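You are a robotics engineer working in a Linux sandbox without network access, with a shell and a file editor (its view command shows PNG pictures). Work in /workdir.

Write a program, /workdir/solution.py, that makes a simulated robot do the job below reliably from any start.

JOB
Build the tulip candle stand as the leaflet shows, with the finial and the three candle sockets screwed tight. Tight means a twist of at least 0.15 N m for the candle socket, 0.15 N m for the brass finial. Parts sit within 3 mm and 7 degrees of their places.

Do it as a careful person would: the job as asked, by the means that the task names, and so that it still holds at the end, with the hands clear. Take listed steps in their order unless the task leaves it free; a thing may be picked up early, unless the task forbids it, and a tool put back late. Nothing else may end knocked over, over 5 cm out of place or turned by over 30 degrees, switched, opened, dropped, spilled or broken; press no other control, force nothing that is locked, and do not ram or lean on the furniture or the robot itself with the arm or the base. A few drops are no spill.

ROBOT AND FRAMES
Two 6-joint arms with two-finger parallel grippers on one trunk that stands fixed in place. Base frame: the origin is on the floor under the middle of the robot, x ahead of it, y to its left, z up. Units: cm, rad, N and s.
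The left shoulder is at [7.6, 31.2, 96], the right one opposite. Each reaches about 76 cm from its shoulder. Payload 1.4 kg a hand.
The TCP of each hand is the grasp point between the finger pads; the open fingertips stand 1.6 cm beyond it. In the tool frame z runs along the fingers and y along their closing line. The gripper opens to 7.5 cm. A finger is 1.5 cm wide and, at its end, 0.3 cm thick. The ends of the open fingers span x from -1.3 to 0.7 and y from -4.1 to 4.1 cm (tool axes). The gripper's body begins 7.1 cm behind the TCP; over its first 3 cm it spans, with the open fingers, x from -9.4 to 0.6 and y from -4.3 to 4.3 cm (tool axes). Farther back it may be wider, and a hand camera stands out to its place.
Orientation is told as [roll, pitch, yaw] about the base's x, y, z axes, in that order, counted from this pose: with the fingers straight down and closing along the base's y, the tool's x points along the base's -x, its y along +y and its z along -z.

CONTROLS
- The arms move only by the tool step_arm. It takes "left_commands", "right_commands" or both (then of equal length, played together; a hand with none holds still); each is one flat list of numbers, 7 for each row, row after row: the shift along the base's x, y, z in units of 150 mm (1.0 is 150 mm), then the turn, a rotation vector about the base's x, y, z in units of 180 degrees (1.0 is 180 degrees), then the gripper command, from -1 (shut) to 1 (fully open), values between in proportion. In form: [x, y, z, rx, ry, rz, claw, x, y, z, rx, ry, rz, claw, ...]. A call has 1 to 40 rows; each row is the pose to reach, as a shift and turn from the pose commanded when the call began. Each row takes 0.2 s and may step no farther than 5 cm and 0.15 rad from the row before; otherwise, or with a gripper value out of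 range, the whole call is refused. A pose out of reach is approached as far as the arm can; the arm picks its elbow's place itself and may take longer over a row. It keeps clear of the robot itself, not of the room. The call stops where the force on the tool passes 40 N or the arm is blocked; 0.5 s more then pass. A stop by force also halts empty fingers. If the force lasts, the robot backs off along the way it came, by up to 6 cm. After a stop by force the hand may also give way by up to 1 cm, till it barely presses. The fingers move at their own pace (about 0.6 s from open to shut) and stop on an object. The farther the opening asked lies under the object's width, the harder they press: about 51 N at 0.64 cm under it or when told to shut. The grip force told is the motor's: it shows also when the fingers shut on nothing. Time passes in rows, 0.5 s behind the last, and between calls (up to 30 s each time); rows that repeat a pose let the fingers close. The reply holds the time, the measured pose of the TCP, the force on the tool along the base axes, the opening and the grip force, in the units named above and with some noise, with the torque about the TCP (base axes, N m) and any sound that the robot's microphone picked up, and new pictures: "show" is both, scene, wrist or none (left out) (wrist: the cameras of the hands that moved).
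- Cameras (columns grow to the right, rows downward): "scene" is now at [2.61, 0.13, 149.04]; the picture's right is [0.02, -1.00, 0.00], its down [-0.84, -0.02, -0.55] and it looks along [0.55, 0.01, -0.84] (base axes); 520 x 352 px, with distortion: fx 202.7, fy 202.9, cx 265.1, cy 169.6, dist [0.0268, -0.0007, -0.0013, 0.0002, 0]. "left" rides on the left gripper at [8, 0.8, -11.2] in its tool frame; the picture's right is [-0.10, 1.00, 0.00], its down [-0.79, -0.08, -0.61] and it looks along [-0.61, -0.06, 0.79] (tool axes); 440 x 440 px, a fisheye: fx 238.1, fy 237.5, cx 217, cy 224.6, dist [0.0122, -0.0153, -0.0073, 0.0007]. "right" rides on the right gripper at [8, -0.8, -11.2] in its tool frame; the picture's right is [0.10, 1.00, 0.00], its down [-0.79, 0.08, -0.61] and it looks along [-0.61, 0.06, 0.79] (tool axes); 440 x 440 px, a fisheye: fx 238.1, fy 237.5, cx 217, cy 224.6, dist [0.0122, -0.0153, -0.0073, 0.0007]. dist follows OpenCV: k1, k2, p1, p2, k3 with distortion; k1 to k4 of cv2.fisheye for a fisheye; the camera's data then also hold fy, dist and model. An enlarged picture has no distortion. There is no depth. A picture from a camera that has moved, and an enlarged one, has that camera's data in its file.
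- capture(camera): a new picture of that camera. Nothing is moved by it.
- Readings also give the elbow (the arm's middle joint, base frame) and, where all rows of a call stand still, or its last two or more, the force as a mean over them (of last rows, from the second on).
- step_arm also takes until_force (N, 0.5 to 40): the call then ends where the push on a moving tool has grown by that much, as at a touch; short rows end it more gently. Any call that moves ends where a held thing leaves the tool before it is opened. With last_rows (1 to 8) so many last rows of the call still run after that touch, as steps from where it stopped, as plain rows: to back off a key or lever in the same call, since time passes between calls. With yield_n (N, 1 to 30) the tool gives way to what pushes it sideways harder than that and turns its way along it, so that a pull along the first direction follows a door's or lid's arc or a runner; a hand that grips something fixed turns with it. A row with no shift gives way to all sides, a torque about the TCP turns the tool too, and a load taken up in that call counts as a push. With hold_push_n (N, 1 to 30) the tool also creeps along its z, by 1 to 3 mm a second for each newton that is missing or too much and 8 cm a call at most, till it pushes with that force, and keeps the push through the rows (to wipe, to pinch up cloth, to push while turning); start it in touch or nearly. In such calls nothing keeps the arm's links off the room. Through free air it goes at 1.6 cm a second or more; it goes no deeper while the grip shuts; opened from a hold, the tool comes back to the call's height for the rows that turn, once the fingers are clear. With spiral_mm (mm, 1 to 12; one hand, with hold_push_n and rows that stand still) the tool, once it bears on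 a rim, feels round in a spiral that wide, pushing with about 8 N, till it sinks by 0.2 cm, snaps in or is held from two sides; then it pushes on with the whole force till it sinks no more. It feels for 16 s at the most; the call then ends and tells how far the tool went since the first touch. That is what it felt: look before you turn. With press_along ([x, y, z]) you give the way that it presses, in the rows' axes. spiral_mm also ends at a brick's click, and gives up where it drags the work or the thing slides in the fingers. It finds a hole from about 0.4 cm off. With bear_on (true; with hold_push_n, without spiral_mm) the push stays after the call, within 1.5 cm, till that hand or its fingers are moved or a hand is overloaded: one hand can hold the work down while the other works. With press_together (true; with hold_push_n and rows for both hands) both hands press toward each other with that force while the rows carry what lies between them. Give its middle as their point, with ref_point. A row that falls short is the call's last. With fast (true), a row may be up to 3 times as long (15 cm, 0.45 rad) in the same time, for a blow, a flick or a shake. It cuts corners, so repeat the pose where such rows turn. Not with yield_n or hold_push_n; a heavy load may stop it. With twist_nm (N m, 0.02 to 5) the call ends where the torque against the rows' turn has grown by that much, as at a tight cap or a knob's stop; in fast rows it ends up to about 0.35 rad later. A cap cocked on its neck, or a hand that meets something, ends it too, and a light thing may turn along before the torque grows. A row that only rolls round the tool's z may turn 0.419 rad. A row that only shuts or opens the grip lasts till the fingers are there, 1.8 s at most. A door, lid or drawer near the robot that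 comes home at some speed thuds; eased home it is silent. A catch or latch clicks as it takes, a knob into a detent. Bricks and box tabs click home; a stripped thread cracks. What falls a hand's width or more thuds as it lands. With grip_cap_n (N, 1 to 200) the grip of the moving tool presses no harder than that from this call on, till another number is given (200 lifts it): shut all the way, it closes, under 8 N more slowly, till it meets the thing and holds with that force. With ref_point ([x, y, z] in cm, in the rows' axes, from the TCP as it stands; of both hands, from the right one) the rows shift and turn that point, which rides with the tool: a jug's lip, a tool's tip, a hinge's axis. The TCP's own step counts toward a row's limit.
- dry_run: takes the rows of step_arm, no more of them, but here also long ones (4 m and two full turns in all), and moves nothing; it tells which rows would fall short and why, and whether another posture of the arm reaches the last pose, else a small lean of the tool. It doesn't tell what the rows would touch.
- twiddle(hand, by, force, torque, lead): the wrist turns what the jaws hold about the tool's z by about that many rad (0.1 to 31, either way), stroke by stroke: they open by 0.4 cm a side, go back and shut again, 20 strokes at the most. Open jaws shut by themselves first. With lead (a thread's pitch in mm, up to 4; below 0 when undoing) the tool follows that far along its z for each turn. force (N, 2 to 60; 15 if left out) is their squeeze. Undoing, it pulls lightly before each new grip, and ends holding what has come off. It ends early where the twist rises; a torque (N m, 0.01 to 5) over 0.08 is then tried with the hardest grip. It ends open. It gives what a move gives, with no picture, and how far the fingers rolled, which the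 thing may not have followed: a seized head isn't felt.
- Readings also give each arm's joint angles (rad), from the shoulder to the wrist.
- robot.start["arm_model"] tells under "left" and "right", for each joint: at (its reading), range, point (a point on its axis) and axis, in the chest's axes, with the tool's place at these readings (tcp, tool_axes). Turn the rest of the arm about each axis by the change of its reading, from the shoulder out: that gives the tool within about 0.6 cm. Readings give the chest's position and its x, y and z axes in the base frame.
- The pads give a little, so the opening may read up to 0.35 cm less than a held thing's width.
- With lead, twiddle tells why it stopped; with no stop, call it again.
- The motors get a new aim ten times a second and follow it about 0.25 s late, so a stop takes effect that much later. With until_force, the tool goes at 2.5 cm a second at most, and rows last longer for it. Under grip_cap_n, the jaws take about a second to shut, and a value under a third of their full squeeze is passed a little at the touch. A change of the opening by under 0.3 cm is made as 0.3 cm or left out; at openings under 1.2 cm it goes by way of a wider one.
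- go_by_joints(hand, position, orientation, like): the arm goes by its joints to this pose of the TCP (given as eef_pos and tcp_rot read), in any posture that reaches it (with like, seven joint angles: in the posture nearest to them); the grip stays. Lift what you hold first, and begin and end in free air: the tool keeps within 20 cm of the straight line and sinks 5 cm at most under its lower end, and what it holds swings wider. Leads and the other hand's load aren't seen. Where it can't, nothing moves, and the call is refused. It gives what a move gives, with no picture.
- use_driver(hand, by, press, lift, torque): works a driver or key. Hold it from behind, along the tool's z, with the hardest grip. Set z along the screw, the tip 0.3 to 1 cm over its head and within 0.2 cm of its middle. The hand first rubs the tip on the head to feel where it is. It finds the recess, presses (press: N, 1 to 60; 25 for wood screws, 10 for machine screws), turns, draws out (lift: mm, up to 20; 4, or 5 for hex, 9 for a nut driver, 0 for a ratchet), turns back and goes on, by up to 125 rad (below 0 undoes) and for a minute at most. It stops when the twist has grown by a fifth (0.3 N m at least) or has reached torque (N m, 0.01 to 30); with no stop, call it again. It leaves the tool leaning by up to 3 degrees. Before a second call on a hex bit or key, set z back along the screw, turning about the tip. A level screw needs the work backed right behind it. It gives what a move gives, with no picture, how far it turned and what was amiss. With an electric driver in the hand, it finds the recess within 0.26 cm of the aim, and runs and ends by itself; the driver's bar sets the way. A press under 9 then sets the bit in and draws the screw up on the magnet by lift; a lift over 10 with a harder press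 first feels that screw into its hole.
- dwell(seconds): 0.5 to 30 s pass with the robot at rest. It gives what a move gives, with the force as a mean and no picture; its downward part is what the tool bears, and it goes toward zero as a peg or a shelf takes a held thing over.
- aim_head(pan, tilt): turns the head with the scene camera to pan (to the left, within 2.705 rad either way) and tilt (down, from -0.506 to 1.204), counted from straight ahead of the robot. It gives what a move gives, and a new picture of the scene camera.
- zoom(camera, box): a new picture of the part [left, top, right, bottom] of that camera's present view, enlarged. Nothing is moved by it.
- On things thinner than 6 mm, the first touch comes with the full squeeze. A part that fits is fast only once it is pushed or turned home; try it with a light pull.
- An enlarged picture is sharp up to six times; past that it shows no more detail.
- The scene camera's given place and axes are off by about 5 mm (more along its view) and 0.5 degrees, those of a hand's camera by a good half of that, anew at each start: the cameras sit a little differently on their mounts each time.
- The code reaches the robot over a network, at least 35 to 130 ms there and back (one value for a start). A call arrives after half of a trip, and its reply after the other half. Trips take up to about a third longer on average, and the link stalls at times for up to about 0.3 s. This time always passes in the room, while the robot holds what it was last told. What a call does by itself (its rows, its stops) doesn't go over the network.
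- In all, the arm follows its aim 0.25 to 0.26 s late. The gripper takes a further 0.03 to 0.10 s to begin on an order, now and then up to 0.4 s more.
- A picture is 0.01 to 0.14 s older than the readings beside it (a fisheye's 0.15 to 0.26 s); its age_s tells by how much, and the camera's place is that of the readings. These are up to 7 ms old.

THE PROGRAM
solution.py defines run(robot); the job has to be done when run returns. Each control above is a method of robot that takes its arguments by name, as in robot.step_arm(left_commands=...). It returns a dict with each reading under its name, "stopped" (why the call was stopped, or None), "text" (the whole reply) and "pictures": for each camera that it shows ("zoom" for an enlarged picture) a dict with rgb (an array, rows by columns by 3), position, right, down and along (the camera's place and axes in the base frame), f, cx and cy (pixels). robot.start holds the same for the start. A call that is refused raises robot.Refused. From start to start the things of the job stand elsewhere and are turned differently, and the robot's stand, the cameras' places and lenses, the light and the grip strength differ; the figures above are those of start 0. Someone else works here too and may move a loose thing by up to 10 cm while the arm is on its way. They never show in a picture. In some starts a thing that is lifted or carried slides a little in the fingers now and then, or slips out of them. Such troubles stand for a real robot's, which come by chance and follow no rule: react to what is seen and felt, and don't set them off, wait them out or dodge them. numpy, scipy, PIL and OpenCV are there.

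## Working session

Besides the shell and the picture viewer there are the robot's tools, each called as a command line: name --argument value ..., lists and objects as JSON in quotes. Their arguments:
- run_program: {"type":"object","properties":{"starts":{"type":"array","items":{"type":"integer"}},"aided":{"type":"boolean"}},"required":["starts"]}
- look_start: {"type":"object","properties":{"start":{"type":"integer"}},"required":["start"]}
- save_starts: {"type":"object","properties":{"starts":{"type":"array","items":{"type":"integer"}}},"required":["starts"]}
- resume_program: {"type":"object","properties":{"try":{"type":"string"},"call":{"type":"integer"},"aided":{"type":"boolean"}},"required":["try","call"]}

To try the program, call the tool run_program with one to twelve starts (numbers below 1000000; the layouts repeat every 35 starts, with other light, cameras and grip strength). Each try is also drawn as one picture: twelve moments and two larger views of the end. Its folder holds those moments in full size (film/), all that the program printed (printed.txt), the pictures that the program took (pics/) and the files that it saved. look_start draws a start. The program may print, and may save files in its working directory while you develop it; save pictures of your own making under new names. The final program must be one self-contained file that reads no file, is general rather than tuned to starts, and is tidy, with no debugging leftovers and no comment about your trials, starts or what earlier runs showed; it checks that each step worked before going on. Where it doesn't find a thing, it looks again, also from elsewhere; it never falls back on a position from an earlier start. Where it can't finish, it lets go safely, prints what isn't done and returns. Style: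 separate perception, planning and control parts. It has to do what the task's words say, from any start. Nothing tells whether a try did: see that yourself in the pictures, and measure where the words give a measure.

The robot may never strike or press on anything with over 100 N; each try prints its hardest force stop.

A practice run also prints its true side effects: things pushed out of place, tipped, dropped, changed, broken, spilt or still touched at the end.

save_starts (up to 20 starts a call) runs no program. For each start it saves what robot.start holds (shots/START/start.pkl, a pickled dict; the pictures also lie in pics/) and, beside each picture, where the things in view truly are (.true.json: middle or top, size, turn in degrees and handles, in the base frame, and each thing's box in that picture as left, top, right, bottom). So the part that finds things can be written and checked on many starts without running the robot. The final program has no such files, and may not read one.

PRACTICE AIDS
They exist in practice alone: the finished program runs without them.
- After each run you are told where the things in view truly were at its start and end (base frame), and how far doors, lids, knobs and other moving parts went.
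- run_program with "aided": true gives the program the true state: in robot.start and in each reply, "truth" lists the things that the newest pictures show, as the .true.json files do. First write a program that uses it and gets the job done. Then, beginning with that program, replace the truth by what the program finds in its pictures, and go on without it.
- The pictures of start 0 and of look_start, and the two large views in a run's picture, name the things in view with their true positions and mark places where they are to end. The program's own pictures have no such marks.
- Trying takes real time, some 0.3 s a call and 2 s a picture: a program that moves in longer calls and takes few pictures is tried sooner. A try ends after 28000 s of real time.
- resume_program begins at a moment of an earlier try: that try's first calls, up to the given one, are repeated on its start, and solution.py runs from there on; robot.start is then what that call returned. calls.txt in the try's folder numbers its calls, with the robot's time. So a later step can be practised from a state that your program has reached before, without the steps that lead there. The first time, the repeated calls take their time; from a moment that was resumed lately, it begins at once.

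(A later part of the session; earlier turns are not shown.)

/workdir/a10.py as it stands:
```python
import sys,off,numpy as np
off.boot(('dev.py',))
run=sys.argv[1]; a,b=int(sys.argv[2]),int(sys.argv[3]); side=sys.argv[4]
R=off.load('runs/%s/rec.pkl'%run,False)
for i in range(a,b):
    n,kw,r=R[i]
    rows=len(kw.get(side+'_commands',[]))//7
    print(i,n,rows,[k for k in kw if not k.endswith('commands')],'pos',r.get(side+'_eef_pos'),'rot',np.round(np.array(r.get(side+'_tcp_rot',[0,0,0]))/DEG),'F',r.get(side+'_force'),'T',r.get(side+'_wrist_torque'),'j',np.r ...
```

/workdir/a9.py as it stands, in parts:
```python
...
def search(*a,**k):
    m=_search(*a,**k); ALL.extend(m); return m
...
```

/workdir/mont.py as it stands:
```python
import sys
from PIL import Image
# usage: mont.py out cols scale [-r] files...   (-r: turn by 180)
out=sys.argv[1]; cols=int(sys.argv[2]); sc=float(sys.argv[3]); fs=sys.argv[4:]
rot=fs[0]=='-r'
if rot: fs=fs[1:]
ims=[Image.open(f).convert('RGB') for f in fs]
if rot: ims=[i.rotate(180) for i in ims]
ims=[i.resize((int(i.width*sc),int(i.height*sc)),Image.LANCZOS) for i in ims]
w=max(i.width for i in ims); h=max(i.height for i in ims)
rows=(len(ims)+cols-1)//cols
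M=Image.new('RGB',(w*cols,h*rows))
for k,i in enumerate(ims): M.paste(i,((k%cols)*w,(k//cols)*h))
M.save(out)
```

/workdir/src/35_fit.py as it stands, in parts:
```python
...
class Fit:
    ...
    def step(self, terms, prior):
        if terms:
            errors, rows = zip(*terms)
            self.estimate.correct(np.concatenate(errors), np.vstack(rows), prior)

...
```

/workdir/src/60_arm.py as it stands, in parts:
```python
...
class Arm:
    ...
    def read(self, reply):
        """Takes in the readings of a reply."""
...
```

View /workdir/v/m.png

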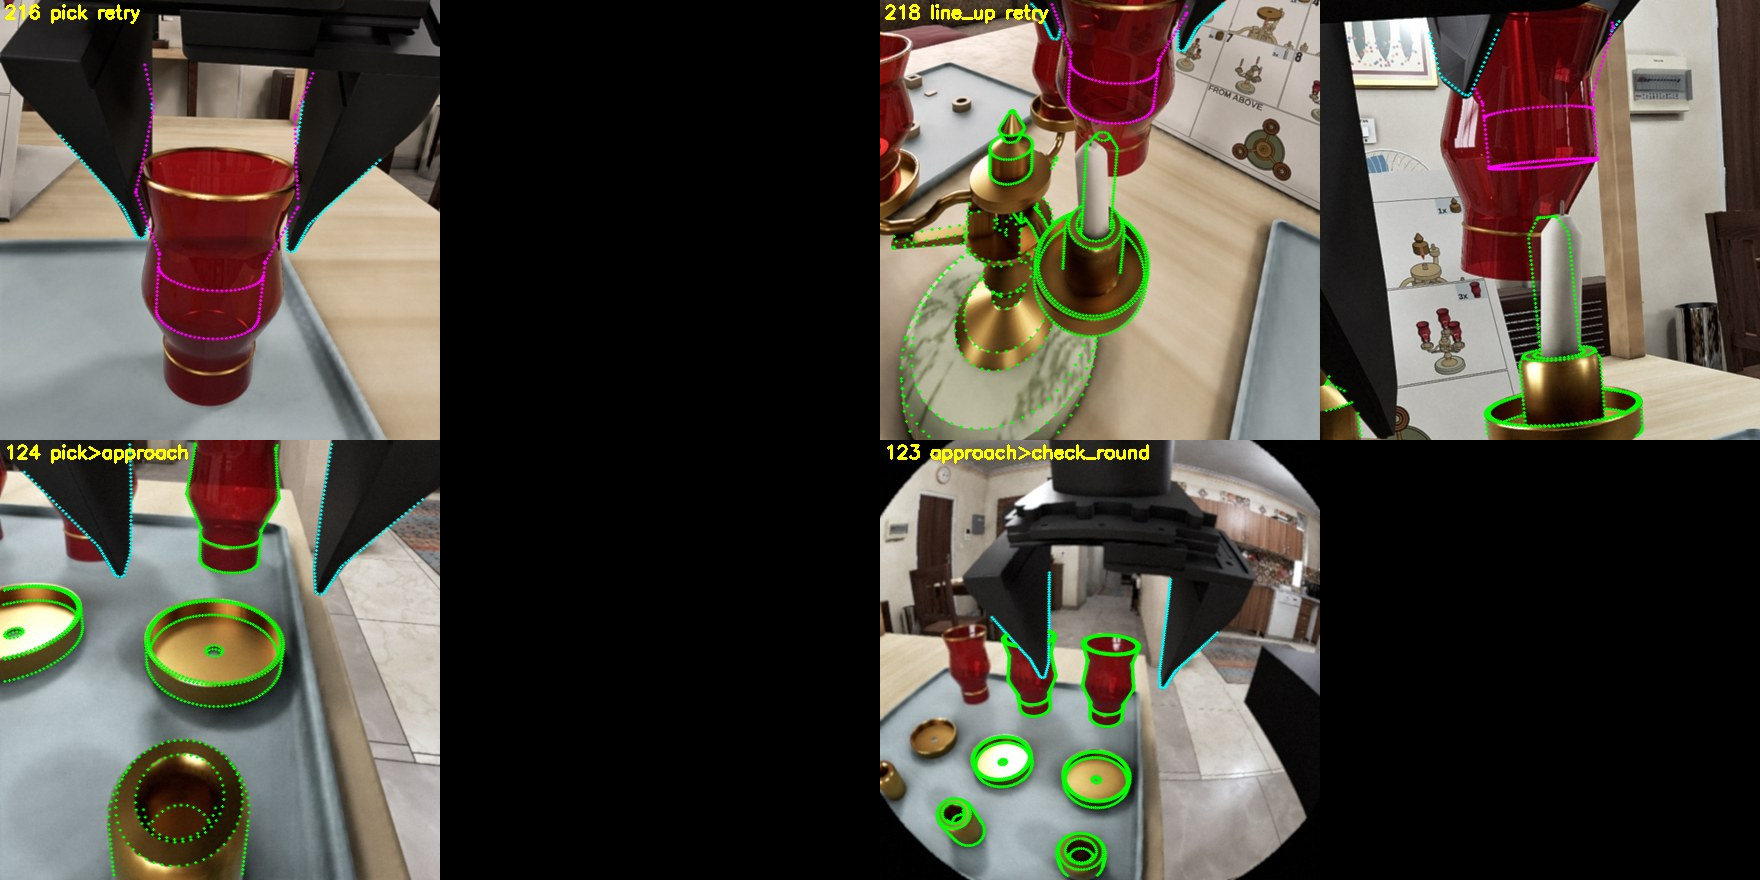

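```bash
cd /workdir; python a10.py 023_start71 517 527 right | cut -c1-230; echo; python a10.py 023_start77 408 417 right | cut -c1-230; echo; python a10.py 023_start77 569 584 right | cut -c1-230; echo; python a10.py 023_start80 880 892 right | cut -c1-230
```

```text
517 step_arm 25 [] pos [30.72, -36.16, 85.98] rot [ -1. -31. -87.] F [-0.3, -0.4, 0.8] T [0.07, 0.05, 0.0] j [-0.05  0.03  0.    2.3   0.78  2.11  1.46] 
518 capture 0 ['camera'] pos None rot [0. 0. 0.] F None T None j [0] 
519 step_arm 12 [] pos [30.58, -35.88, 79.69] rot [ -1. -32. -88.] F [0.8, -0.6, 0.7] T [0.02, 0.04, 0.01] j [-0.04  0.19  0.    2.43  0.48  2.12  1.5 ] 
520 zoom 0 ['camera', 'box'] pos None rot [0. 0. 0.] F None T None j [0] 
521 step_arm 12 [] pos [30.54, -35.93, 77.11] rot [ -1. -31. -87.] F [-0.9, 3.7, 13.7] T [0.04, 0.5, -0.2] j [-0.04  0.29  0.    2.46  0.36  2.12  1.48] 
522 step_arm 4 [] pos [30.54, -35.93, 77.15] rot [ -1. -31. -87.] F [0.8, 1.5, 8.9] T [0.0, 0.36, -0.07] j [-0.04  0.28  0.    2.46  0.36  2.12  1.48] 
523 step_arm 17 [] pos [30.69, -36.09, 84.69] rot [ -1. -31. -88.] F [0.8, 0.0, -1.0] T [0.0, -0.04, 0.0] j [-0.05  0.06  0.    2.33  0.72  2.12  1.48] 
524 step_arm 27 [] pos [22.01, -41.84, 98.48] rot [ -1. -24. -17.] F [0.4, 0.7, -2.7] T [-0.05, 0.0, -0.01] j [-0.68 -0.5   0.    2.19  1.06  1.42 -0.36] 
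525 zoom 0 ['camera', 'box'] pos None rot [0. 0. 0.] F None T None j [0] 
526 zoom 0 ['camera', 'box'] pos None rot [0. 0. 0.] F None T None j [0] 

408 step_arm 22 [] pos [26.84, -29.93, 86.22] rot [  4. -30. -62.] F [0.0, -0.8, 1.4] T [0.03, 0.0, 0.06] j [ 0.19 -0.32  0.    2.59  0.64  2.04  1.2 ] 
409 capture 0 ['camera'] pos None rot [0. 0. 0.] F None T None j [0] 
410 step_arm 11 [] pos [26.71, -29.75, 80.0] rot [  4. -30. -62.] F [0.0, -0.6, 0.6] T [0.0, 0.01, 0.02] j [ 0.21 -0.11  0.    2.74  0.28  2.06  1.22] 
411 zoom 0 ['camera', 'box'] pos None rot [0. 0. 0.] F None T None j [0] 
412 step_arm 13 [] pos [26.54, -29.86, 77.25] rot [  3. -31. -61.] F [-4.7, 5.3, 26.0] T [-0.5, 0.99, -0.37] j [0.21 0.03 0.   2.79 0.09 2.06 1.2 ] 
413 step_arm 4 [] pos [26.54, -29.86, 77.25] rot [  3. -31. -61.] F [-4.5, 5.4, 24.8] T [-0.46, 0.97, -0.31] j [0.21 0.03 0.   2.79 0.09 2.06 1.2 ] 
414 step_arm 17 [] pos [26.66, -29.99, 84.34] rot [  4. -30. -61.] F [0.5, 0.4, -1.2] T [-0.01, -0.05, 0.0] j [ 0.2  -0.28  0.    2.65  0.53  2.05  1.19] 
415 step_arm 23 [] pos [23.15, -41.43, 99.22] rot [  1. -27. -19.] F [1.3, 0.7, -1.1] T [-0.01, -0.06, -0.04] j [-0.66 -0.51  0.    2.17  1.04  1.4  -0.3 ] 
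416 zoom 0 ['camera', 'box'] pos None rot [0. 0. 0.] F None T None j [0] 

569 zoom 0 ['camera', 'box'] pos None rot [0. 0. 0.] F None T None j [0] 
570 step_arm 13 [] pos [27.01, -29.99, 76.72] rot [  5. -31. -63.] F [-0.2, 1.2, 3.0] T [-0.06, 0.12, -0.03] j [0.2  0.06 0.   2.81 0.01 2.06 1.2 ] 
571 zoom 0 ['camera', 'box'] pos None rot [0. 0. 0.] F None T None j [0] 
572 step_arm 2 [] pos [27.0, -30.01, 76.71] rot [  5. -31. -63.] F [0.0, 1.7, 7.6] T [-0.17, 0.32, -0.05] j [0.2  0.06 0.   2.81 0.01 2.05 1.2 ] 
573 step_arm 2 [] pos [26.98, -30.01, 76.71] rot [  5. -31. -63.] F [0.6, 1.9, 6.8] T [-0.12, 0.26, -0.02] j [0.2  0.06 0.   2.81 0.01 2.05 1.2 ] 
574 step_arm 2 [] pos [26.98, -30.01, 76.71] rot [  5. -31. -63.] F [0.4, 1.9, 5.8] T [-0.12, 0.23, 0.0] j [0.2  0.06 0.   2.81 0.01 2.05 1.2 ] 
575 step_arm 2 [] pos [26.98, -30.01, 76.71] rot [  5. -31. -63.] F [0.5, 1.1, 5.6] T [-0.1, 0.22, -0.04] j [0.2  0.06 0.   2.81 0.01 2.05 1.2 ] 
576 step_arm 2 [] pos [26.98, -30.01, 76.71] rot [  5. -31. -63.] F [1.1, 1.4, 4.7] T [-0.11, 0.25, -0.03] j [0.2  0.06 0.   2.81 0.01 2.05 1.2 ] 
577 step_arm 2 [] pos [26.98, -30.01, 76.71] rot [  5. -31. -63.] F [1.1, 1.2, 5.5] T [-0.07, 0.25, -0.01] j [0.2  0.06 0.   2.81 0.01 2.05 1.2 ] 
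578 step_arm 2 [] pos [26.47, -30.24, 76.62] rot [  4. -31. -63.] F [1.4, 2.0, 6.0] T [-0.09, 0.2, -0.05] j [0.19 0.06 0.   2.81 0.03 2.06 1.21] 
579 step_arm 13 [] pos [26.47, -30.2, 76.63] rot [  4. -31. -62.] F [0.5, 0.4, 5.9] T [-0.1, 0.21, -0.03] j [0.2  0.06 0.   2.81 0.03 2.06 1.21] 
580 step_arm 4 [] pos [26.47, -30.25, 76.63] rot [  4. -31. -62.] F [0.2, 0.8, 5.9] T [-0.1, 0.21, -0.01] j [0.2  0.06 0.   2.81 0.03 2.06 1.21] 
581 step_arm 17 [] pos [26.24, -30.04, 76.91] rot [  4. -30. -63.] F [-0.2, -1.8, 0.4] T [0.02, 0.0, 0.02] j [0.19 0.03 0.   2.81 0.06 2.04 1.21] 
582 step_arm 28 [] pos [25.76, -30.19, 77.48] rot [  3. -30. -62.] F [1.2, 0.1, -1.8] T [-0.01, -0.04, -0.05] j [ 0.19 -0.01  0.    2.81  0.12  2.04  1.21] 
583 step_arm 4 [] pos [25.72, -30.19, 77.47] rot [  3. -30. -62.] F [-0.1, 1.1, -2.2] T [0.0, -0.05, 0.0] j [ 0.19 -0.01  0.    2.81  0.12  2.04  1.21] 

880 step_arm 25 [] pos [39.81, -14.94, 87.27] rot [ -3. -43.  72.] F [0.5, 0.2, 0.9] T [-0.06, 0.03, -0.03] j [ 0.25  0.16  0.    2.2   0.27  0.99 -0.84] 
881 capture 0 ['camera'] pos None rot [0. 0. 0.] F None T None j [0] 
882 step_arm 11 [] pos [39.92, -16.06, 80.89] rot [ -3. -41.  71.] F [0.1, -0.1, 0.9] T [0.0, 0.04, 0.01] j [ 0.22  0.33  0.    2.28  0.05  1.   -0.85] 
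883 zoom 0 ['camera', 'box'] pos None rot [0. 0. 0.] F None T None j [0] 
884 step_arm 5 [] pos [40.12, -15.46, 81.89] rot [ -5. -42.  74.] F [0.3, 0.2, -1.1] T [0.01, 0.03, -0.01] j [ 0.24  0.3   0.    2.28  0.05  1.01 -0.87] 
885 zoom 0 ['camera', 'box'] pos None rot [0. 0. 0.] F None T None j [0] 
886 step_arm 3 [] pos [39.89, -15.29, 81.4] rot [ -3. -42.  72.] F [-1.8, -0.5, 0.7] T [0.04, -0.01, 0.01] j [ 0.24  0.32  0.    2.28  0.05  1.01 -0.85] 
887 step_arm 12 [] pos [39.75, -14.88, 78.82] rot [ -3. -44.  73.] F [-1.0, -4.3, 6.5] T [0.7, 0.13, 0.19] j [ 0.24  0.4   0.    2.32 -0.09  0.96 -0.86] 
888 step_arm 4 [] pos [39.88, -15.05, 78.85] rot [ -4. -44.  74.] F [0.4, -1.5, 2.8] T [0.31, 0.1, 0.07] j [ 0.23  0.4   0.    2.32 -0.09  0.96 -0.86] 
889 step_arm 17 [] pos [40.53, -15.61, 86.9] rot [ -6. -43.  74.] F [1.0, -0.3, -1.9] T [0.03, -0.02, 0.0] j [ 0.23  0.18  0.    2.2   0.25  1.   -0.87] 
890 step_arm 21 [] pos [23.64, -42.86, 100.19] rot [ -3. -28. -15.] F [0.4, -0.4, -0.1] T [0.03, -0.03, 0.04] j [-0.67 -0.49  0.    2.14  1.02  1.43 -0.36] 
891 zoom 0 ['camera', 'box'] pos None rot [0. 0. 0.] F None T None j [0] 
```

```bash
cd /workdir; awk '/STEP branch3/,/STEP disc1/' runs/023_start87/log.txt | grep -v "retry" | cut -c1-150 | head -120
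```

```text
STEP branch3 clock 312 [34.4 -1.8 84.4]
    choose_fetch left at [48.5 38.7 74.6] tilt 30 az 70
  #57 approach>check_round: left 0.70/166 d0.0; branch 0.47/239 d12.0; candle 0.40/181 d13.1; candle 0.59/105 d12.2
  #58 pick>approach: left 0.69/149 d0.0; branch 0.60/221 d2.3; candle 0.68/118 d1.2
  #59 pick>approach: left 0.64/166 d0.0; branch 0.62/211 d0.6; candle 0.75/91 d0.7
    clasp w 1.68 sq 200
  #60 pick: left 0.64/148 d0.0; branch 0.55/136 d2.3; candle 0.58/27 d1.1
  #62 line_up: left 0.55/126,0.52/58 d0.1; branch 0.60/136,0.66/262 d0.2; foot 0.59/476,0.65/446 d11.8; branch 0.48/36,0.59/210 d9.9; branch 0.62/262,
    inspect miss [ 3.9  0.7 56.2 -0.3 -1.7  0.3] sd [0.2 0.1 0.2]
  #64 line_up>poise: left 0.46/98,0.34/15 d0.0; branch 0.58/136,0.72/198 d0.7; foot 0.69/280,0.67/414 d1.8; branch 0.58/45,0.54/100 d1.7; branch 0.64/
    inspect miss [-2.3  0.3 24.9 -0.1  0.1  0. ] sd [0.2 0.1 0.1]
    align [ 0.2  0.1 22.2 -0.1  0.1  0.1]
    move [-0.1 -0.4 18.2]
    move [ 1.9  1.5 18. ]
    move [ 0.2 -0.2 17.8]
  #66 feed: left 0.46/101,0.25/17 d0.0; branch 0.62/124,0.75/181 d0.2; foot 0.69/282,0.65/412 d0.6; branch 0.59/70,0.55/102 d0.5; branch 0.60/116,0.63
    inspect miss [-1.2 -1.1 18.8 -0.2  0.6  0.1] sd [0.2 0.1 0.1]
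    move [ 0.1 -1.3 25.9]
    move [ 0.6 -1.3 24.9]
  #68 feed>poise: left 0.47/99,0.34/13 d0.0; branch 0.62/135,0.71/194 d0.4; foot 0.71/269,0.67/404 d2.6; branch 0.62/47,0.53/98 d2.4; branch 0.65/121,
    inspect miss [-0.1 -2.5 25.6 -0.2  0.1  0.2] sd [0.2 0.1 0.1]
    align [ 0.2  0.3 22.2  0.5 -0.  -0.2]
    move [-1.9 -2.8 17.7]
  #70 feed: left 0.44/103,0.19/19 d0.0; branch 0.61/122,0.74/202 d2.6; foot 0.68/266,0.64/398 d0.3; branch 0.63/73,0.56/105 d0.3; branch 0.61/108,0.63
    inspect miss [-5.1 -1.3 20.1  0.2  2.5 -0.6] sd [0.2 0.1 0.1]
    move [-3.2 -1.2 26.8]
    move [-1.7 -0.9 26.4]
  #72 feed>poise: left 0.47/100,0.38/16 d0.0; branch 0.60/130,0.72/215 d0.5; foot 0.68/280,0.66/411 d0.4; branch 0.62/45,0.56/101 d0.3; branch 0.66/11
    inspect miss [-4.3  0.4 26.9 -0.1  0.6 -0.6] sd [0.2 0.1 0.1]
    align [ 0.2  0.7 22.1  0.2 -0.7  0. ]
    move [-1.6 -0.3 16.1]
  #74 feed: left 0.42/105,0.42/19 d0.0; branch 0.59/113,0.73/188 d4.0; foot 0.70/277,0.63/404 d1.7; branch 0.62/73,0.54/106 d1.6; branch 0.58/101,0.63
    inspect miss [-5.1  0.9 20.2  0.8  3.6 -0.3] sd [0.3 0.1 0.1]
    move [-3.4 -0.  27.6]
    move [-1.5 -0.6 25.3]
  #76 feed>poise: left 0.45/104,0.44/15 d0.0; branch 0.61/117,0.71/197 d0.4; foot 0.65/290,0.67/401 d1.9; branch 0.62/71,0.54/101 d1.7; branch 0.65/10
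    inspect miss [-2.7 -1.2 25.6 -0.7  0.5 -0.2] sd [0.2 0.1 0.1]
    align [-1.7 -1.5 24.4 -0.3 -0.3  0. ]
    move [-1.1 -2.1 15.8]
  #78 feed: left 0.42/112,0.49/19 d0.0; branch 0.56/109,0.71/199 d3.6; foot 0.71/265,0.63/405 d2.1; branch 0.63/95,0.54/105 d1.9; branch 0.63/81,0.64/
    inspect miss [-4.9 -1.6 20.   0.7  3.3  0.9] sd [0.4 0.2 0.2]
    move [-3.8 -1.1 26.4]
    move [-1.8 -0.7 24.5]
  #80 feed>poise: left 0.43/108,0.45/18 d0.0; branch 0.57/109,0.70/208 d0.3; foot 0.68/284,0.65/412 d2.3; branch 0.61/91,0.54/104 d2.1; branch 0.66/93
    inspect miss [-2.9 -1.5 24.8 -0.2 -0.1  0.1] sd [0.4 0.2 0.1]
    align [-0.3 -0.6 23.5 -0.  -0.7 -0.2]
    move [-1.5 -1.1 19.1]
    move [ 0.1  0.1 21.9]
    move [-0.7 -0.7 18.3]
  #82 feed: left 0.46/111,0.49/21 d0.0; branch 0.56/107,0.72/206 d0.7; foot 0.70/276,0.63/412 d2.3; branch 0.62/86,0.51/104 d2.1; branch 0.60/85,0.62/
    inspect miss [-3.6 -0.4 19.9 -0.1  1.2  0.2] sd [0.3 0.1 0.1]
    move [-3.4 -1.3 27.6]
    move [-2.  -0.8 26.1]
  #84 feed>poise: left 0.46/108,0.45/17 d0.0; branch 0.58/108,0.71/199 d0.5; foot 0.66/279,0.66/403 d2.2; branch 0.56/91,0.52/103 d2.0; branch 0.66/97
    inspect miss [-3.2 -1.6 26.5  0.1  0.7  0. ] sd [0.3 0.1 0.1]
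    align [ 0.3  0.3 22.5  0.4 -0.3 -0.3]
    move [ 1.7 -1.2 18. ]
  #86 feed: left 0.47/112,0.53/18 d0.0; branch 0.57/108,0.72/181 d0.7; foot 0.69/272,0.64/416 d0.7; branch 0.63/87,0.50/99 d0.7; branch 0.59/73,0.63/6
    inspect miss [-0.9 -0.5 18.6  0.   0.4  0.4] sd [0.3 0.1 0.1]
    move [-0.9 -1.2 27. ]
    move [-1.1  0.  24.8]
  #88 feed>poise: left 0.44/107,0.46/18 d0.0; branch 0.57/108,0.70/214 d0.2; foot 0.70/284,0.65/410 d0.4; branch 0.60/84,0.54/101 d0.4; branch 0.63/96
    inspect miss [-3.4  0.5 25.7 -0.1  0.  -0.2] sd [0.3 0.1 0.1]
    align [-0.3 -0.4 23.  -0.1 -0.3  0.2]
    move [-1.1 -1.2 18.2]
    move [ 1.6  0.4 18.9]
    move [ 0.4 -0.5 18.2]
  #90 feed: left 0.47/113,0.44/21 d0.0; branch 0.53/108,0.70/193 d0.9; foot 0.69/275,0.64/409 d2.0; branch 0.62/85,0.53/102 d1.9; branch 0.59/80,0.62/
    inspect miss [-2.7  0.  19.8 -0.1  1.3 -0.1] sd [0.3 0.1 0.1]
    move [-2.4 -0.2 27.6]
    move [ 1.2 -0.9 22.5]
  #92 feed>poise: left 0.47/111,0.41/18 d0.0; branch 0.57/108,0.70/196 d0.7; foot 0.68/274,0.64/409 d2.0; branch 0.59/92,0.53/100 d1.9; branch 0.62/76
    inspect miss [ 0.2 -1.4 22.7  0.  -0.   0.1] sd [0.3 0.1 0.1]
    align [ 0.1 -0.3 22.1  0.7 -0.4 -0.1]
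    move [-0.9 -0.7 18.3]
    move [ 0.8  0.5 18.6]
    move [ 0.3 -0.2 17.1]
  #94 feed: left 0.45/114,0.47/23 d0.0; branch 0.56/109,0.70/195 d1.5; foot 0.68/276,0.65/408 d1.9; branch 0.60/86,0.52/102 d1.8; branch 0.61/74,0.62/
    inspect miss [-3.   0.5 19.8  0.1  1.7 -0. ] sd [0.3 0.1 0.1]
    move [-1.5  0.8 25.5]
    move [ 0.2 -0.4 23.8]
  #96 feed>poise: left 0.48/112,0.54/17 d0.0; branch 0.57/109,0.71/196 d0.3; foot 0.68/281,0.66/404 d1.8; branch 0.58/94,0.54/99 d1.7; branch 0.62/72,
    inspect miss [-1.  -1.2 23.7  0.1  0.   0.3] sd [0.3 0.1 0.1]
    align [ 1.2  1.8 22.4  0.9 -0.7 -0. ]
    move [-0.9 -1.3 19.2]
    move [ 1.4  0.9 19.9]
    move [ 1.9 -0.1 17.7]
  #98 feed: left 0.48/115,0.47/20 d0.0; branch 0.55/110,0.71/187 d1.4; foot 0.69/273,0.64/409 d2.2; branch 0.63/85,0.49/100 d2.0; branch 0.61/67,0.60/
    inspect miss [-1.   1.  20.   0.4  1.3 -0.2] sd [0.3 0.1 0.1]
    move [ 0.1  1.1 26.5]
    move [ 0.9  1.1 24.1]
  #100 feed>poise: left 0.49/112,0.57/16 d0.0; branch 0.55/111,0.70/194 d0.2; foot 0.67/278,0.66/402 d2.2; branch 0.61/86,0.54/98 d2.1; branch 0.60/68
    inspect miss [-0.3  0.2 23.8  0.5 -0.1  0.2] sd [0.3 0.1 0.1]
    align [-0.3  0.2 23.8  0.5 -0.1  0.2]
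    move [ 2.2 -1.2 15.9]
  #102 feed: left 0.45/118,0.51/22 d0.0; branch 0.50/110,0.73/182 d2.3; foot 0.67/250,0.64/412 d0.6; branch 0.60/95,0.53/100 d0.5; branch 0.58/51,0.61
    inspect miss [-0.4 -0.6 18.1  0.5  1.3 -0.2] sd [0.3 0.1 0.1]
    move [-1.1 -1.5 28.8]
    move [-0.7 -0.1 23.8]
  #104 feed>poise: left 0.46/115,0.44/24 d0.0; branch 0.49/110,0.69/202 d0.2; foot 0.69/266,0.66/403 d0.8; branch 0.61/89,0.51/102 d0.7; branch 0.61/6
    inspect miss [-3.1  0.7 24.1 -0.1 -0.1  0.1] sd [0.2 0.1 0.1]
    align [-0.5 -0.4 24.2 -0.3 -0.6  0.1]
    move [-1.1 -0.7 17.6]
  #106 feed: left 0.47/118,0.57/30 d0.0; branch 0.52/110,0.71/207 d1.9; foot 0.67/250,0.63/409 d1.4; branch 0.59/94,0.53/105 d1.3; branch 0.57/52,0.63
    inspect miss [-4.1  0.2 19.8  0.4  1.6 -0.3] sd [0.2 0.1 0.1]
    move [-3.3  0.4 27.5]
    move [-0.6 -1.8 25.5]
  #108 feed>poise: left 0.47/117,0.50/22 d0.0; branch 0.55/109,0.70/198 d0.5; foot 0.65/239,0.64/407 d1.6; branch 0.59/95,0.55/103 d1.5; branch 0.61/5
    inspect miss [-2.  -2.2 25.7 -0.1  0.1 -0.1] sd [0.2 0.1 0.1]
    align [ 0.1 -0.  22.3  0.3 -0.4  0. ]
    move [-1.4 -2.1 19.3]
    move [ 2.5  0.6 19.3]
    move [ 2.  -0.9 17.1]
  #110 feed: left 0.50/120,0.49/29 d0.0; branch 0.54/108,0.71/182 d1.4; foot 0.69/237,0.63/413 d1.4; branch 0.59/95,0.52/101 d1.4; branch 0.54/41,0.63
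    inspect miss [-1.  -0.4 18.7  0.2  1.5  0.1] sd [0.2 0.1 0.1]
    move [-0.7  0.5 26. ]
    move [ 0.3 -0.2 23.8]
  #112 feed>poise: left 0.47/118,0.64/23 d0.0; branch 0.54/108,0.69/197 d0.2; foot 0.65/239,0.67/401 d1.6; branch 0.58/95,0.54/98 d1.5; branch 0.60/49
    inspect miss [-1.5 -0.9 24.1 -0.  -0.1  0.6] sd [0.2 0.1 0.1]
    align [-0.5  0.2 23.8  0.1 -0.3 -0.1]
```

```bash
cd /workdir; cat src/25_parts.py; python mont.py v/m.png 2 1.0 runs/023_start87/f064.jpg runs/023_start87/f066.jpg runs/023_start87/f070.jpg runs/023_start87/f086.jpg
```

```text
# =====================================================================================
# What the parts look like, where they go and how they are held
# =====================================================================================

POCKET_RADIUS, PLATE_TOP, POCKET_TOP, POST_TOP, STUD_TOP = 1.8, 10.5, 12.5, 13.4, 15.8
CUP_REACH, CUP_TOP, CUP_STUD_TOP, PEG_TOP = 6.6, 3.6, 4.8, 3.06
FOOT_RADIUS, FOOT_HEEL = 6.8, 5.7
TRAY_FLOOR, RIM_TOP = 0.6, 1.7
FULL_OPENING = 7.5
THIRD = 2 * math.pi / 3


def foot_shape():
    shape = Shape().lathe([
        (0, 0), (6.8, 0), (6.8, 2.0), (6.2, 2.6), (3.6, 2.6), (3.0, 3.2), (1.1, 4.2), (0.9, 4.95), (1.75, 6.42),
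        (0.79, 8.42), (1.39, 9.39), (2.9, 10.18), (2.9, PLATE_TOP), (0.85, PLATE_TOP), (0.85, POST_TOP),
        (0.37, POST_TOP), (0.37, STUD_TOP - 0.08), (0.29, STUD_TOP), (0, STUD_TOP)])
    for k in range(3):
        at = upright((0, 0, 0), k * THIRD)
        shape.box((POCKET_RADIUS - 0.82, POCKET_RADIUS + 0.82), (-0.82, 0.82), (PLATE_TOP + 0.002, POCKET_TOP), at)
        shape.block([(x, y, z) for y in (-0.38, 0.38)
                     for x, z in ((2.3, 9.59), (2.3, 10.49), (6.98, 10.29), (6.98, 10.49))], at)
        shape.box((5.94, 6.98), (-0.484, 0.484), (10.492, 10.88), at)
    return shape


def branch_shape():
    shape = Shape().box((-0.57, 0.56), (-0.57, 0.57), (2.07, PEG_TOP)).box((-0.45, 0.45), (-0.45, 0.45), (0, 2.068))
    shape.tube([(x, 0, z) for x, z in ((0.56, 2.57), (1.58, 2.57), (2.37, 2.21), (3.14, 1.27), (4.03, 0.8),
                                       (5.51, 0.8), (6.33, 1.25), (6.68, 2.16))], 0.385)
    return shape.lathe([(0, 2.39), (0.48, 2.39), (0.89, 2.6), (0.89, CUP_TOP), (0.27, CUP_TOP),
                        (0.27, CUP_STUD_TOP - 0.08), (0.19, CUP_STUD_TOP), (0, CUP_STUD_TOP)], pose((CUP_REACH, 0, 0)))


def candle_shape():
    return turned([(0, 0), (0.7, 0), (0.7, 5.59), (0.31, 6.2), (0, 6.2)], smooth=(2,))


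def turned(profile, smooth=()):
    return Shape().lathe(profile, smooth=smooth)


def toppled(slope, height, spin=0.0):
    """The pose of a part that has tipped: its axis rises by a slope from a height, and it has spun about that axis."""
    return pose(height * Z, rot(Y * (90 - slope) * DEG) @ rot(Z * spin * DEG))


class Kind:
    """One kind of part.

    bulk lists upright cylinders (x, y, radius, bottom, top) that enclose it. It is gripped on a round side of
    grip_radius that stands grip_at along its x, with the fingertips tip_height above its bottom. stored is its shape
    together with its holder. A search for it begins where its tint shows, taken as the point mark, and must score likeness;
    it stands in one of some yaws, or lies in one of the falls.
    """

    def __init__(self, name, shape, bulk, weight, grip_radius, tip_height, squeeze, likeness, grip_at=0.0,
                 count=3, tint='brass', mark=None, stored=None, yaws=(0.0,), falls=(), screws=False):
        self.name, self.shape, self.bulk, self.weight = name, shape, np.array(bulk, float), weight
        self.count, self.tint, self.stored, self.likeness = count, tint, stored or shape, likeness
        self.rests, self.round, self.screws = [upright((0, 0, 0), yaw) for yaw in yaws], len(yaws) == 1, screws
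        self.falls = [upright((0, 0, 0), yaw) @ fall for fall in falls for yaw in np.arange(0, 360, 10) * DEG]
        self.grip_radius, self.tip_height, self.squeeze, self.grip_at = grip_radius, tip_height, squeeze, grip_at
        self.opening = min(2 * grip_radius + 1.6, FULL_OPENING)
        self.height = self.bulk[:, 4].max()
        self.lift = max(3.5, self.height - tip_height + 0.6)
        back, front = np.min(self.bulk[:, 0] - self.bulk[:, 2]), np.max(self.bulk[:, 0] + self.bulk[:, 2])
        self.middle = np.array([(back + front) / 2, 0, self.height / 2])
        self.size = math.hypot(front - back, self.height) / 2
        self.mark = self.middle if mark is None else np.array(mark, float)
        self.grip_point = np.array([grip_at, 0, tip_height + 0.6])

    def cylinders(self, at):
        """Upright cylinders (x, y, z, radius, half the height) that stand for it at a pose."""
        x, y, radius, low, high = self.bulk.T
        if not is_lying(at):
            return np.c_[apply(at, np.c_[x, y, (low + high) / 2]), radius, (high - low) / 2 + radius * math.sin(lean_of(at))]
        inset = np.minimum(radius, high - low) / 2
        return np.vstack([np.c_[apply(at, np.c_[x, y, z]), radius, radius] for z in np.linspace(low + inset, high - inset, 5)])

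    def __repr__(self):
        return self.name


FOOT = Kind('foot', foot_shape(),
            [(0, 0, 6.8, 0, 2.6), (0, 0, 2.9, 2.6, POCKET_TOP), (0, 0, 0.85, POCKET_TOP, POST_TOP),
             (0, 0, 0.4, POST_TOP, STUD_TOP)]
            + [(*(r * heading(k * THIRD))[:2], 0.7, 9.7, 10.9) for k in range(3) for r in (3.6, 5.0, 6.4)],
            weight=17.0, grip_radius=0.48, tip_height=10.0, squeeze=200, likeness=0.28, grip_at=6.46,
            count=1, mark=(0, 0, PLATE_TOP), yaws=np.arange(0, 120, 6) * DEG)
BRANCH = Kind('branch', branch_shape(),
              [(0, 0, 0.8, 0, PEG_TOP), (1.6, 0, 0.7, 1.9, 3.0), (3.0, 0, 0.7, 0.8, 2.3), (4.4, 0, 0.7, 0.4, 1.2),
               (CUP_REACH, 0, 0.9, 0.6, CUP_TOP), (CUP_REACH, 0, 0.3, CUP_TOP, CUP_STUD_TOP)],
              weight=0.8, grip_radius=0.88, tip_height=2.3, squeeze=200, likeness=0.33, grip_at=CUP_REACH,
              mark=(3.3, 0, 1.2), stored=branch_shape().box((-1.0, 1.0), (-1.0, 1.0), (0, 1.8), edges=False),
              yaws=np.arange(0, 360, 10) * DEG,
              falls=[toppled(slope, 0.45, spin) for slope in (3.3, 65) for spin in (92.5, -92.5)])
DISC = Kind('locking disc', turned([(0.42, 0.01), (0.42, 0), (2.59, 0), (2.59, 0.9), (0.42, 1.1), (0.42, 0.01)]),
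            [(0, 0, 2.6, 0, 1.1)], weight=0.8, grip_radius=2.59, tip_height=0.15, squeeze=25, likeness=0.6, count=1,
            falls=[toppled(65, 1.1)])
FINIAL = Kind('finial', turned([(0, 0), (1.33, 0), (1.33, 1.8), (0.5, 2.41), (0.78, 3.09), (0.13, 4.3), (0, 4.3)]),
              [(0, 0, 1.35, 0, 2.1), (0, 0, 0.8, 2.1, 4.3)], weight=0.5, grip_radius=1.33, tip_height=0.35, squeeze=32,
              likeness=0.45, count=1, mark=(0, 0, 1.2), falls=[toppled(0, 1.33)], screws=True)
PAN = Kind('wax pan', turned([(0.36, 0.01), (0.36, 0), (2.78, 0), (2.78, 0.96), (2.66, 0.96), (2.66, 0.2), (0.36, 0.2),
                              (0.36, 0.01)]),
           [(0, 0, 2.8, 0, 1.0)], weight=0.3, grip_radius=2.78, tip_height=0.15, squeeze=20, likeness=0.45,
           falls=[toppled(63, 1.25)])
SOCKET = Kind('candle socket', turned([(0, 0), (1.435, 0), (1.435, 2.4), (1.28, 2.7), (0.9, 2.7), (0.75, 2.52), (0.75, 1.2),
                                       (0, 1.2)], smooth=(2, 5)),
              [(0, 0, 1.45, 0, 2.7)], weight=0.5, grip_radius=1.435, tip_height=1.25, squeeze=32, likeness=0.6,
              falls=[toppled(0, 1.435)], screws=True)
CANDLE = Kind('candle', candle_shape(), [(0, 0, 0.7, 0, 6.7)], weight=0.1, grip_radius=0.7, tip_height=2.8, squeeze=12,
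              likeness=0.38, tint='wax', stored=candle_shape().lathe([(0, 0), (1.385, 0), (1.385, 1.4), (0.7, 1.4)]),
              falls=[toppled(0, 0.7)])
GLASS = Kind('glass', turned([(1.7, 0.01), (1.7, 0), (1.88, 0), (1.88, 1.68), (1.88, 2.19), (2.76, 4.34), (2.52, 5.66),
                              (2.3, 7.18), (2.82, 9.04), (2.61, 9.04), (2.1, 7.18), (1.7, 0.01)], smooth=(4, 5, 6, 7, 10)),
             [(0, 0, 1.9, 0, 2.5), (0, 0, 2.85, 2.5, 9.05)], weight=0.5, grip_radius=2.8, tip_height=3.6, squeeze=15,
             likeness=0.3, tint='ruby', falls=[toppled(0.7, 2.7), toppled(11.5, 1.84)])
LOOK_ALIKES = (FOOT,), (GLASS,), (BRANCH,), (PAN, DISC), (SOCKET, FINIAL), (CANDLE,)

# The leaflet's steps: the kind, the kind that carries it, its poses on that, and how far above them it begins to enter.
LEAFLET = [
    (BRANCH, FOOT, [upright(POCKET_RADIUS * heading(k * THIRD) + PLATE_TOP * Z, k * THIRD) for k in range(3)], 2.0),
    (DISC, FOOT, [pose((0, 0, 13.6))], 2.2),
    (FINIAL, FOOT, [pose((0, 0, 14.7))], 1.1),
    (PAN, BRANCH, [pose((CUP_REACH, 0, CUP_TOP))], 1.2),
    (SOCKET, BRANCH, [pose((CUP_REACH, 0, CUP_TOP + 0.22))], 0.98),
    (CANDLE, BRANCH, [pose((CUP_REACH, 0, CUP_TOP + 1.48))], 1.45),
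    (GLASS, BRANCH, [pose((CUP_REACH, 0, CUP_TOP + 0.22))], 7.9)]

FINGER_TIP = np.array([0.69, 0.0, 1.45])
FINGER_SECTIONS = np.array([
    [(0.69, 0.0, 1.45), (-0.43, 0.0, 1.44), (-0.43, 0.28, 1.44), (0.69, 0.28, 1.45)],
    [(0.68, 0.02, -0.4), (-2.03, 0.02, -0.4), (-2.03, 0.69, -0.4), (0.68, 0.49, -0.4)],
    [(0.62, 0.11, -3.7), (-4.4, 0.11, -3.7), (-4.4, 0.93, -3.7), (0.62, 1.82, -3.7)],
    [(0.6, 0.2, -7.1), (-9.4, 0.2, -7.1), (-9.4, 1.5, -7.1), (0.6, 2.6, -7.1)]])


def gripper_shape(opening):
    """The two fingers, of which the outlines near the tips are known well, and the body behind them."""
    shape = Shape(0.15, 0.1)
    for side in (1, -1):
        sections = (FINGER_SECTIONS + (0, opening / 2, 0)) * (1, side, 1)
        for i, (near, far) in enumerate(zip(sections[:-1], sections[1:])):
            shape.block(np.vstack([near, far]), edges=False)
            normals = unit(np.cross(np.roll(far, -1, 0) - near, far - np.roll(near, -1, 0)))
            normals *= np.sign(np.sum(normals * (near - near.mean(axis=0)), axis=1, keepdims=True))
            for j in range(4 if i < 2 else 0):
                shape.edge(near[j], far[j], normals[j - 1], normals[j], crease=False)
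                if i == 0:
                    shape.edge(near[j], near[(j + 1) % 4], normals[j], Z, crease=False)
    return shape.box((-9.4, 0.6), (-4.6, 4.6), (-10.1, -6.2), edges=False).box((-7.4, -1.4), (-3, 3), (-20, -10.1), edges=False)
```

View /workdir/v/m.png

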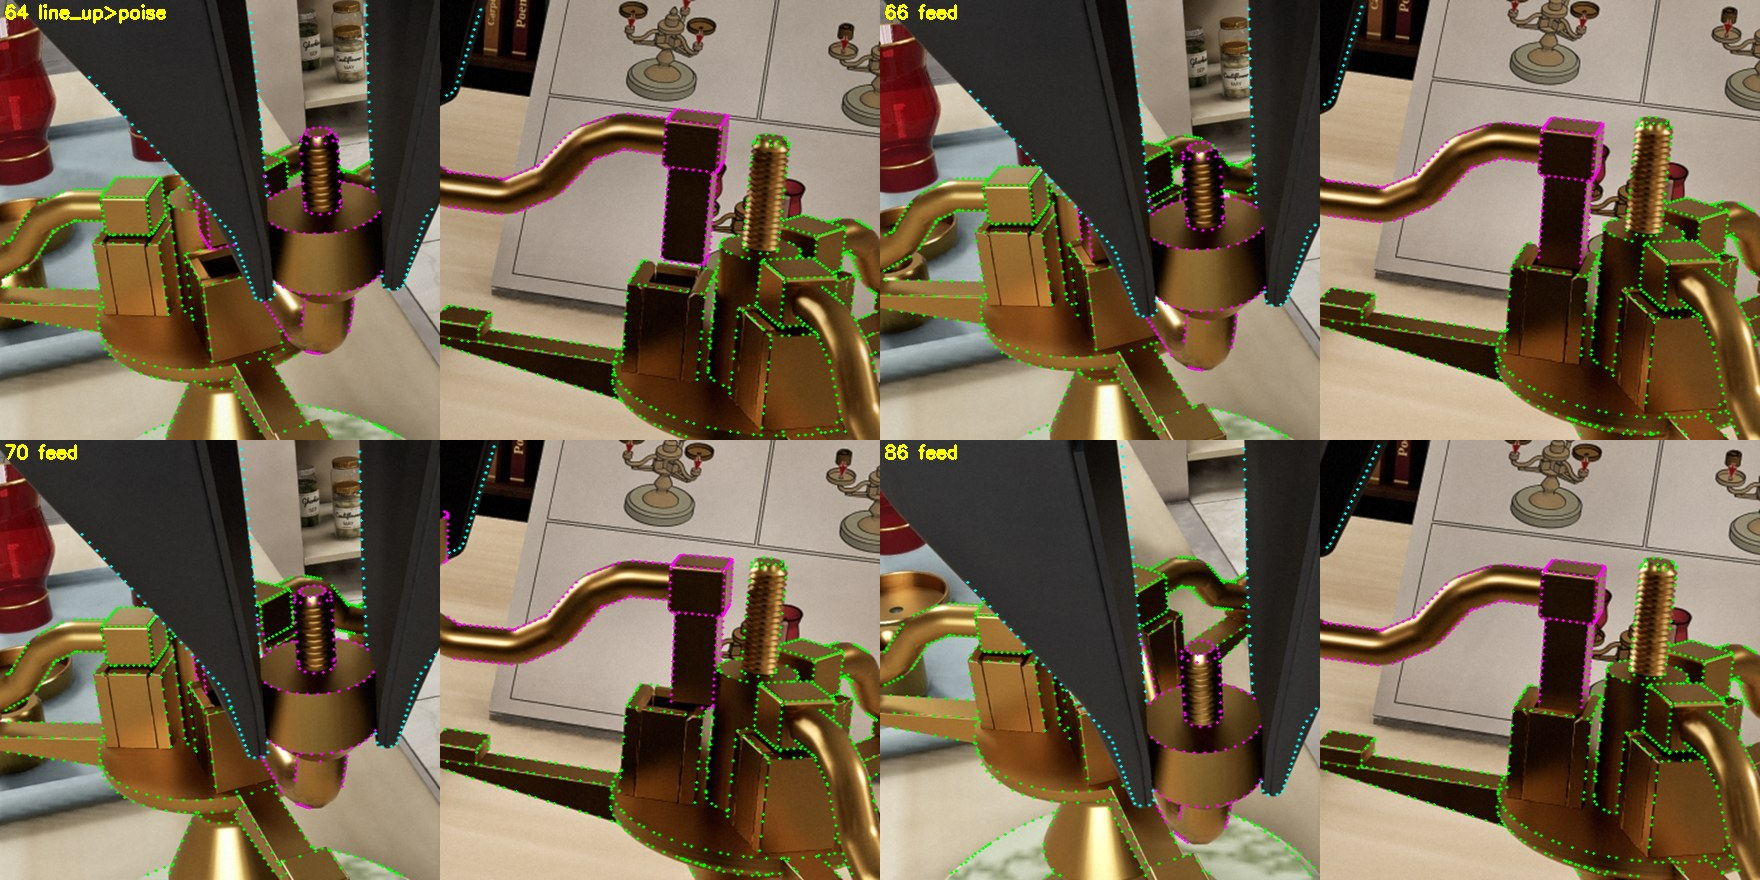

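```bash
cd /workdir; cat > a25.py <<'E'
import re,sys,glob,numpy as np
run=sys.argv[1]
first=[]
for f in sorted(glob.glob('runs/%s_start*/log.txt'%run)):
    L=open(f).read().splitlines(); step=None; out={}
    for i,l in enumerate(L):
        if l.startswith('STEP'): step=l.split()[1]; out[step]=[0,0,[]]
        if step and step.startswith('branch'):
            if re.search(r'feed: ',l): out[step][0]+=1
            if re.search(r'poise: ',l): out[step][1]+=1
            if l.strip().startswith('align') and L[i+1].strip().startswith('move'):
                v=[float(x) for x in re.findall(r'-?\d+\.?\d*',L[i+1])]
                out[step][2].append(v)
    print(f.split('/')[1],' | '.join('%s looks %d poises %d %s'%(k[-1],v[0],v[1],v[2][0] if v[2] else '') for k,v in out.items() if k.startswith('branch')))
E
python a25.py 023
```

```text
023_start70 1 looks 3 poises 1 [0.5, 0.1, 13.5] | 2 looks 4 poises 1 [-0.4, -0.3, 14.4] | 3 looks 6 poises 3 [-1.1, -0.3, 19.3]
023_start71 1 looks 7 poises 4 [-0.1, -1.5, 20.6] | 2 looks 7 poises 4 [0.6, 0.6, 18.8] | 3 looks 4 poises 2 [-0.2, -0.1, 18.1]
023_start72 1 looks 4 poises 1 [0.1, -0.1, 18.4] | 2 looks 4 poises 2 [0.3, -0.2, 17.9] | 3 looks 18 poises 16 [-1.0, -1.4, 18.9]
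023_start75 1 looks 3 poises 1 [-0.2, -0.2, 14.6] | 2 looks 3 poises 1 [0.8, 0.2, 15.1] | 3 looks 4 poises 2 [-1.4, -0.3, 18.4]
023_start77 1 looks 5 poises 3 [0.5, 0.5, 16.6] | 2 looks 3 poises 1 [-0.6, -0.2, 14.4] | 3 looks 5 poises 2 [-1.6, -1.1, 17.3]
023_start80 1 looks 3 poises 1 [-0.7, -0.0, 14.9] | 2 looks 4 poises 1 [1.8, 0.8, 18.8] | 3 looks 3 poises 1 [1.0, -1.3, 15.1]
023_start81 1 looks 3 poises 1 [0.0, 0.0, 13.6] | 2 looks 4 poises 1 [0.0, 1.7, 18.8] | 3 looks 4 poises 1 [-0.9, -0.2, 14.4]
023_start84 1 looks 5 poises 2 [-0.1, -1.8, 18.3] | 2 looks 4 poises 1 [-0.4, -0.0, 14.5] | 3 looks 6 poises 3 [-1.2, -0.6, 18.0]
023_start86 1 looks 4 poises 2 [0.8, -1.0, 19.2] | 2 looks 8 poises 4 [0.6, -0.5, 17.0] | 3 looks 20 poises 17 [0.3, -0.6, 17.9]
023_start87 1 looks 4 poises 1 [-0.2, -0.7, 14.9] | 2 looks 6 poises 3 [-0.0, 3.2, 18.9] | 3 looks 45 poises 46 [-0.1, -0.4, 18.2]
023_start88 1 looks 3 poises 1 [1.0, -0.6, 15.2] | 2 looks 3 poises 1 [-0.7, 0.4, 14.2] | 3 looks 8 poises 6 [-2.9, -0.4, 20.4]
023_start89 1 looks 3 poises 1 [0.4, -0.6, 15.9] | 2 looks 4 poises 1 [-0.4, 0.5, 16.5] | 3 looks 4 poises 2 [-1.5, 0.7, 19.1]
```

```bash
cd /workdir; cat replay.py off.py; cat src/30_estimate.py
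```

```text
"replay.py run checkpoint [pictures]: runs the present code from a checkpoint against recorded replies (perception test)"
import sys,os,off,time
RUN,ck=sys.argv[1:3]; most=int(sys.argv[3]) if len(sys.argv)>3 else 8
off.boot(tuple(['dev.py']+sys.argv[4:]))
R=off.load('/workdir/runs/%s/rec.pkl'%RUN,False)
first=int(open('/workdir/runs/%s/log.txt'%RUN).readline().split()[-1]) if R[0][2]['clock']>0 else 0
os.makedirs('/workdir/v/rp',exist_ok=True); os.chdir('/workdir/v/rp'); os.system('rm -f f*.jpg')
class Done(BaseException): pass
class Tape:
    Refused=type('Refused',(Exception,),{})
    def __init__(s): s.start=R[0][2]; s.pics=0
    def __getattr__(s,name):
        def call(**kw):
            k=s.i+1
            if name=='step_arm' and R[k][0]!='step_arm': return dict(s.lastmove,stopped=None)
            while R[k][0]!=name or R[k][1].get('camera')!=kw.get('camera'):
                for a in job.arms: a.read(R[k][2])
                k+=1
            s.i=k; r=R[k][2]
            if name=='step_arm': s.lastmove=r
            if r.get('pictures'):
                s.pics+=1
                if s.pics>most: raise Done()
                r=dict(r,pictures={c:dict(p,rgb=cv2.imdecode(np.frombuffer(p['rgb'],np.uint8),1)) for c,p in r['pictures'].items()})
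            return r
        return call
tape=Tape(); robot=Recorder(tape); job=restore(robot,'/workdir/runs/%s/ck_%s.pkl'%(RUN,ck)); tape.i=robot.n-first
t0=time.time()
try: job.build()
except Done: print('done',time.time()-t0)
"offline harness: execs a run's solution (or the present sources) so that checkpoints can be loaded"
import glob,pickle,sys,numpy as np
def boot(extra=('dev.py',)):
    src=''.join(open(f).read() for f in sorted(glob.glob('/workdir/src/*.py')))+''.join(open('/workdir/'+f).read() for f in extra)
    import __main__
    exec(compile(src,'src','exec'),__main__.__dict__)
def load(path,pics=True):
    R=[]
    for name in sorted(glob.glob(path+'*')):
        f=open(name,'rb')
        try:
            while 1: R.append(pickle.load(f))
        except (EOFError,pickle.UnpicklingError): pass
    import cv2
    for _,_,r in R:
        for p in (r.get('pictures') or {}).values():
            if isinstance(p['rgb'],bytes) and pics: p['rgb']=cv2.imdecode(np.frombuffer(p['rgb'],np.uint8),1)
    return R

# =====================================================================================
# Perception: one joint estimate of where the cameras, the hands and the parts are
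# =====================================================================================

def spread(shift, lean, height=None, yaw=None):
    """Standard deviations of a pose, from centimetres and degrees."""
    return np.array([shift, shift, shift if height is None else height,
                     lean * DEG, lean * DEG, (lean if yaw is None else yaw) * DEG])


class Estimate:
    """A Gaussian over all the small corrections that the frames need."""

    def __init__(self):
        self.mean, self.cov = np.zeros(0), np.zeros((0, 0))

    def add(self, deviations):
        block = slice(len(self.mean), len(self.mean) + len(deviations))
        self.mean = np.r_[self.mean, np.zeros(len(deviations))]
        self.cov = block_diag(self.cov, np.diag(np.square(deviations)))
        return block

    def restart(self, block, deviations, rows=None):
        """Makes a block zero: a new unknown, or one that follows from the others by rows."""
        change = np.eye(len(self.mean))
        change[block] = 0 if rows is None else rows
        self.cov = change @ self.cov @ change.T
        self.mean = self.mean.copy()
        self.mean[block] = 0
        self.loosen(block, deviations)

    def loosen(self, block, deviations):
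        self.cov = self.cov.copy()
        self.cov[block, block] += np.diag(np.square(deviations))

    def save(self):
        return self.mean, self.cov

    def restore(self, saved):
        self.mean, self.cov = saved

    def correct(self, errors, rows, prior=None):
        """One Gauss-Newton step that brings weighted errors, with their slopes, to terms with a prior."""
        mean, cov = prior or self.save()
        information = rows.T @ rows
        pull = information @ (self.mean - mean) - rows.T @ errors
        cov = np.linalg.solve(np.eye(len(mean)) + cov @ information, cov)
        self.cov = (cov + cov.T) / 2
        self.mean = mean + self.cov @ pull


class Anchor:
    """A pose that is taken as given."""

    def __init__(self, estimate, at=None, shape=None):
        self.estimate, self.shape = estimate, shape
        self.at = np.eye(4) if at is None else at

    def slope(self):
        return np.zeros((6, len(self.estimate.mean)))


class Frame:
    """An uncertain pose relative to a parent; with a shape it is a body."""

    def __init__(self, parent, nominal, deviations, shape=None):
        self.estimate, self.parent, self.nominal, self.shape = parent.estimate, parent, nominal, shape
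        self.block = self.estimate.add(deviations)

    @property
    def local(self):
        return nudged(self.nominal, self.estimate.mean[self.block])

    @property
    def at(self):
        return self.parent.at @ self.local

    def slope(self):
        """How the frame's twist, in the base's axes, depends on the estimate."""
        above = self.parent.at
        rows = lever(above[:3, :3] @ self.local[:3, 3]) @ self.parent.slope()
        rows[:, self.block] += both(above[:3, :3])
        return rows

    def seen_from(self, other):
        """The pose in another frame, and its slope in that frame's axes."""
        here, there = self.at, other.at
        return inv(there) @ here, both(there[:3, :3].T) @ (self.slope() - lever(here[:3, 3] - there[:3, 3]) @ other.slope())

    def doubt(self, other):
        """Standard deviations of the pose in another frame."""
        rows = self.seen_from(other)[1]
        return np.sqrt(np.maximum(np.sum(rows @ self.estimate.cov * rows, axis=1), 0))

    def put(self, parent, nominal, deviations):
        """Forgets where the frame was."""
        self.parent, self.nominal = parent, nominal
        self.estimate.restart(self.block, deviations)

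    def attach(self, parent, deviations, keep=np.eye(6)):
        """Lets the frame ride on another parent from where it is now; keep maps the doubt that it takes along."""
        nominal, rows = self.seen_from(parent)
        self.parent, self.nominal = parent, nominal
        self.estimate.restart(self.block, deviations, keep @ rows)

    def loosen(self, deviations):
        self.estimate.loosen(self.block, deviations)
```

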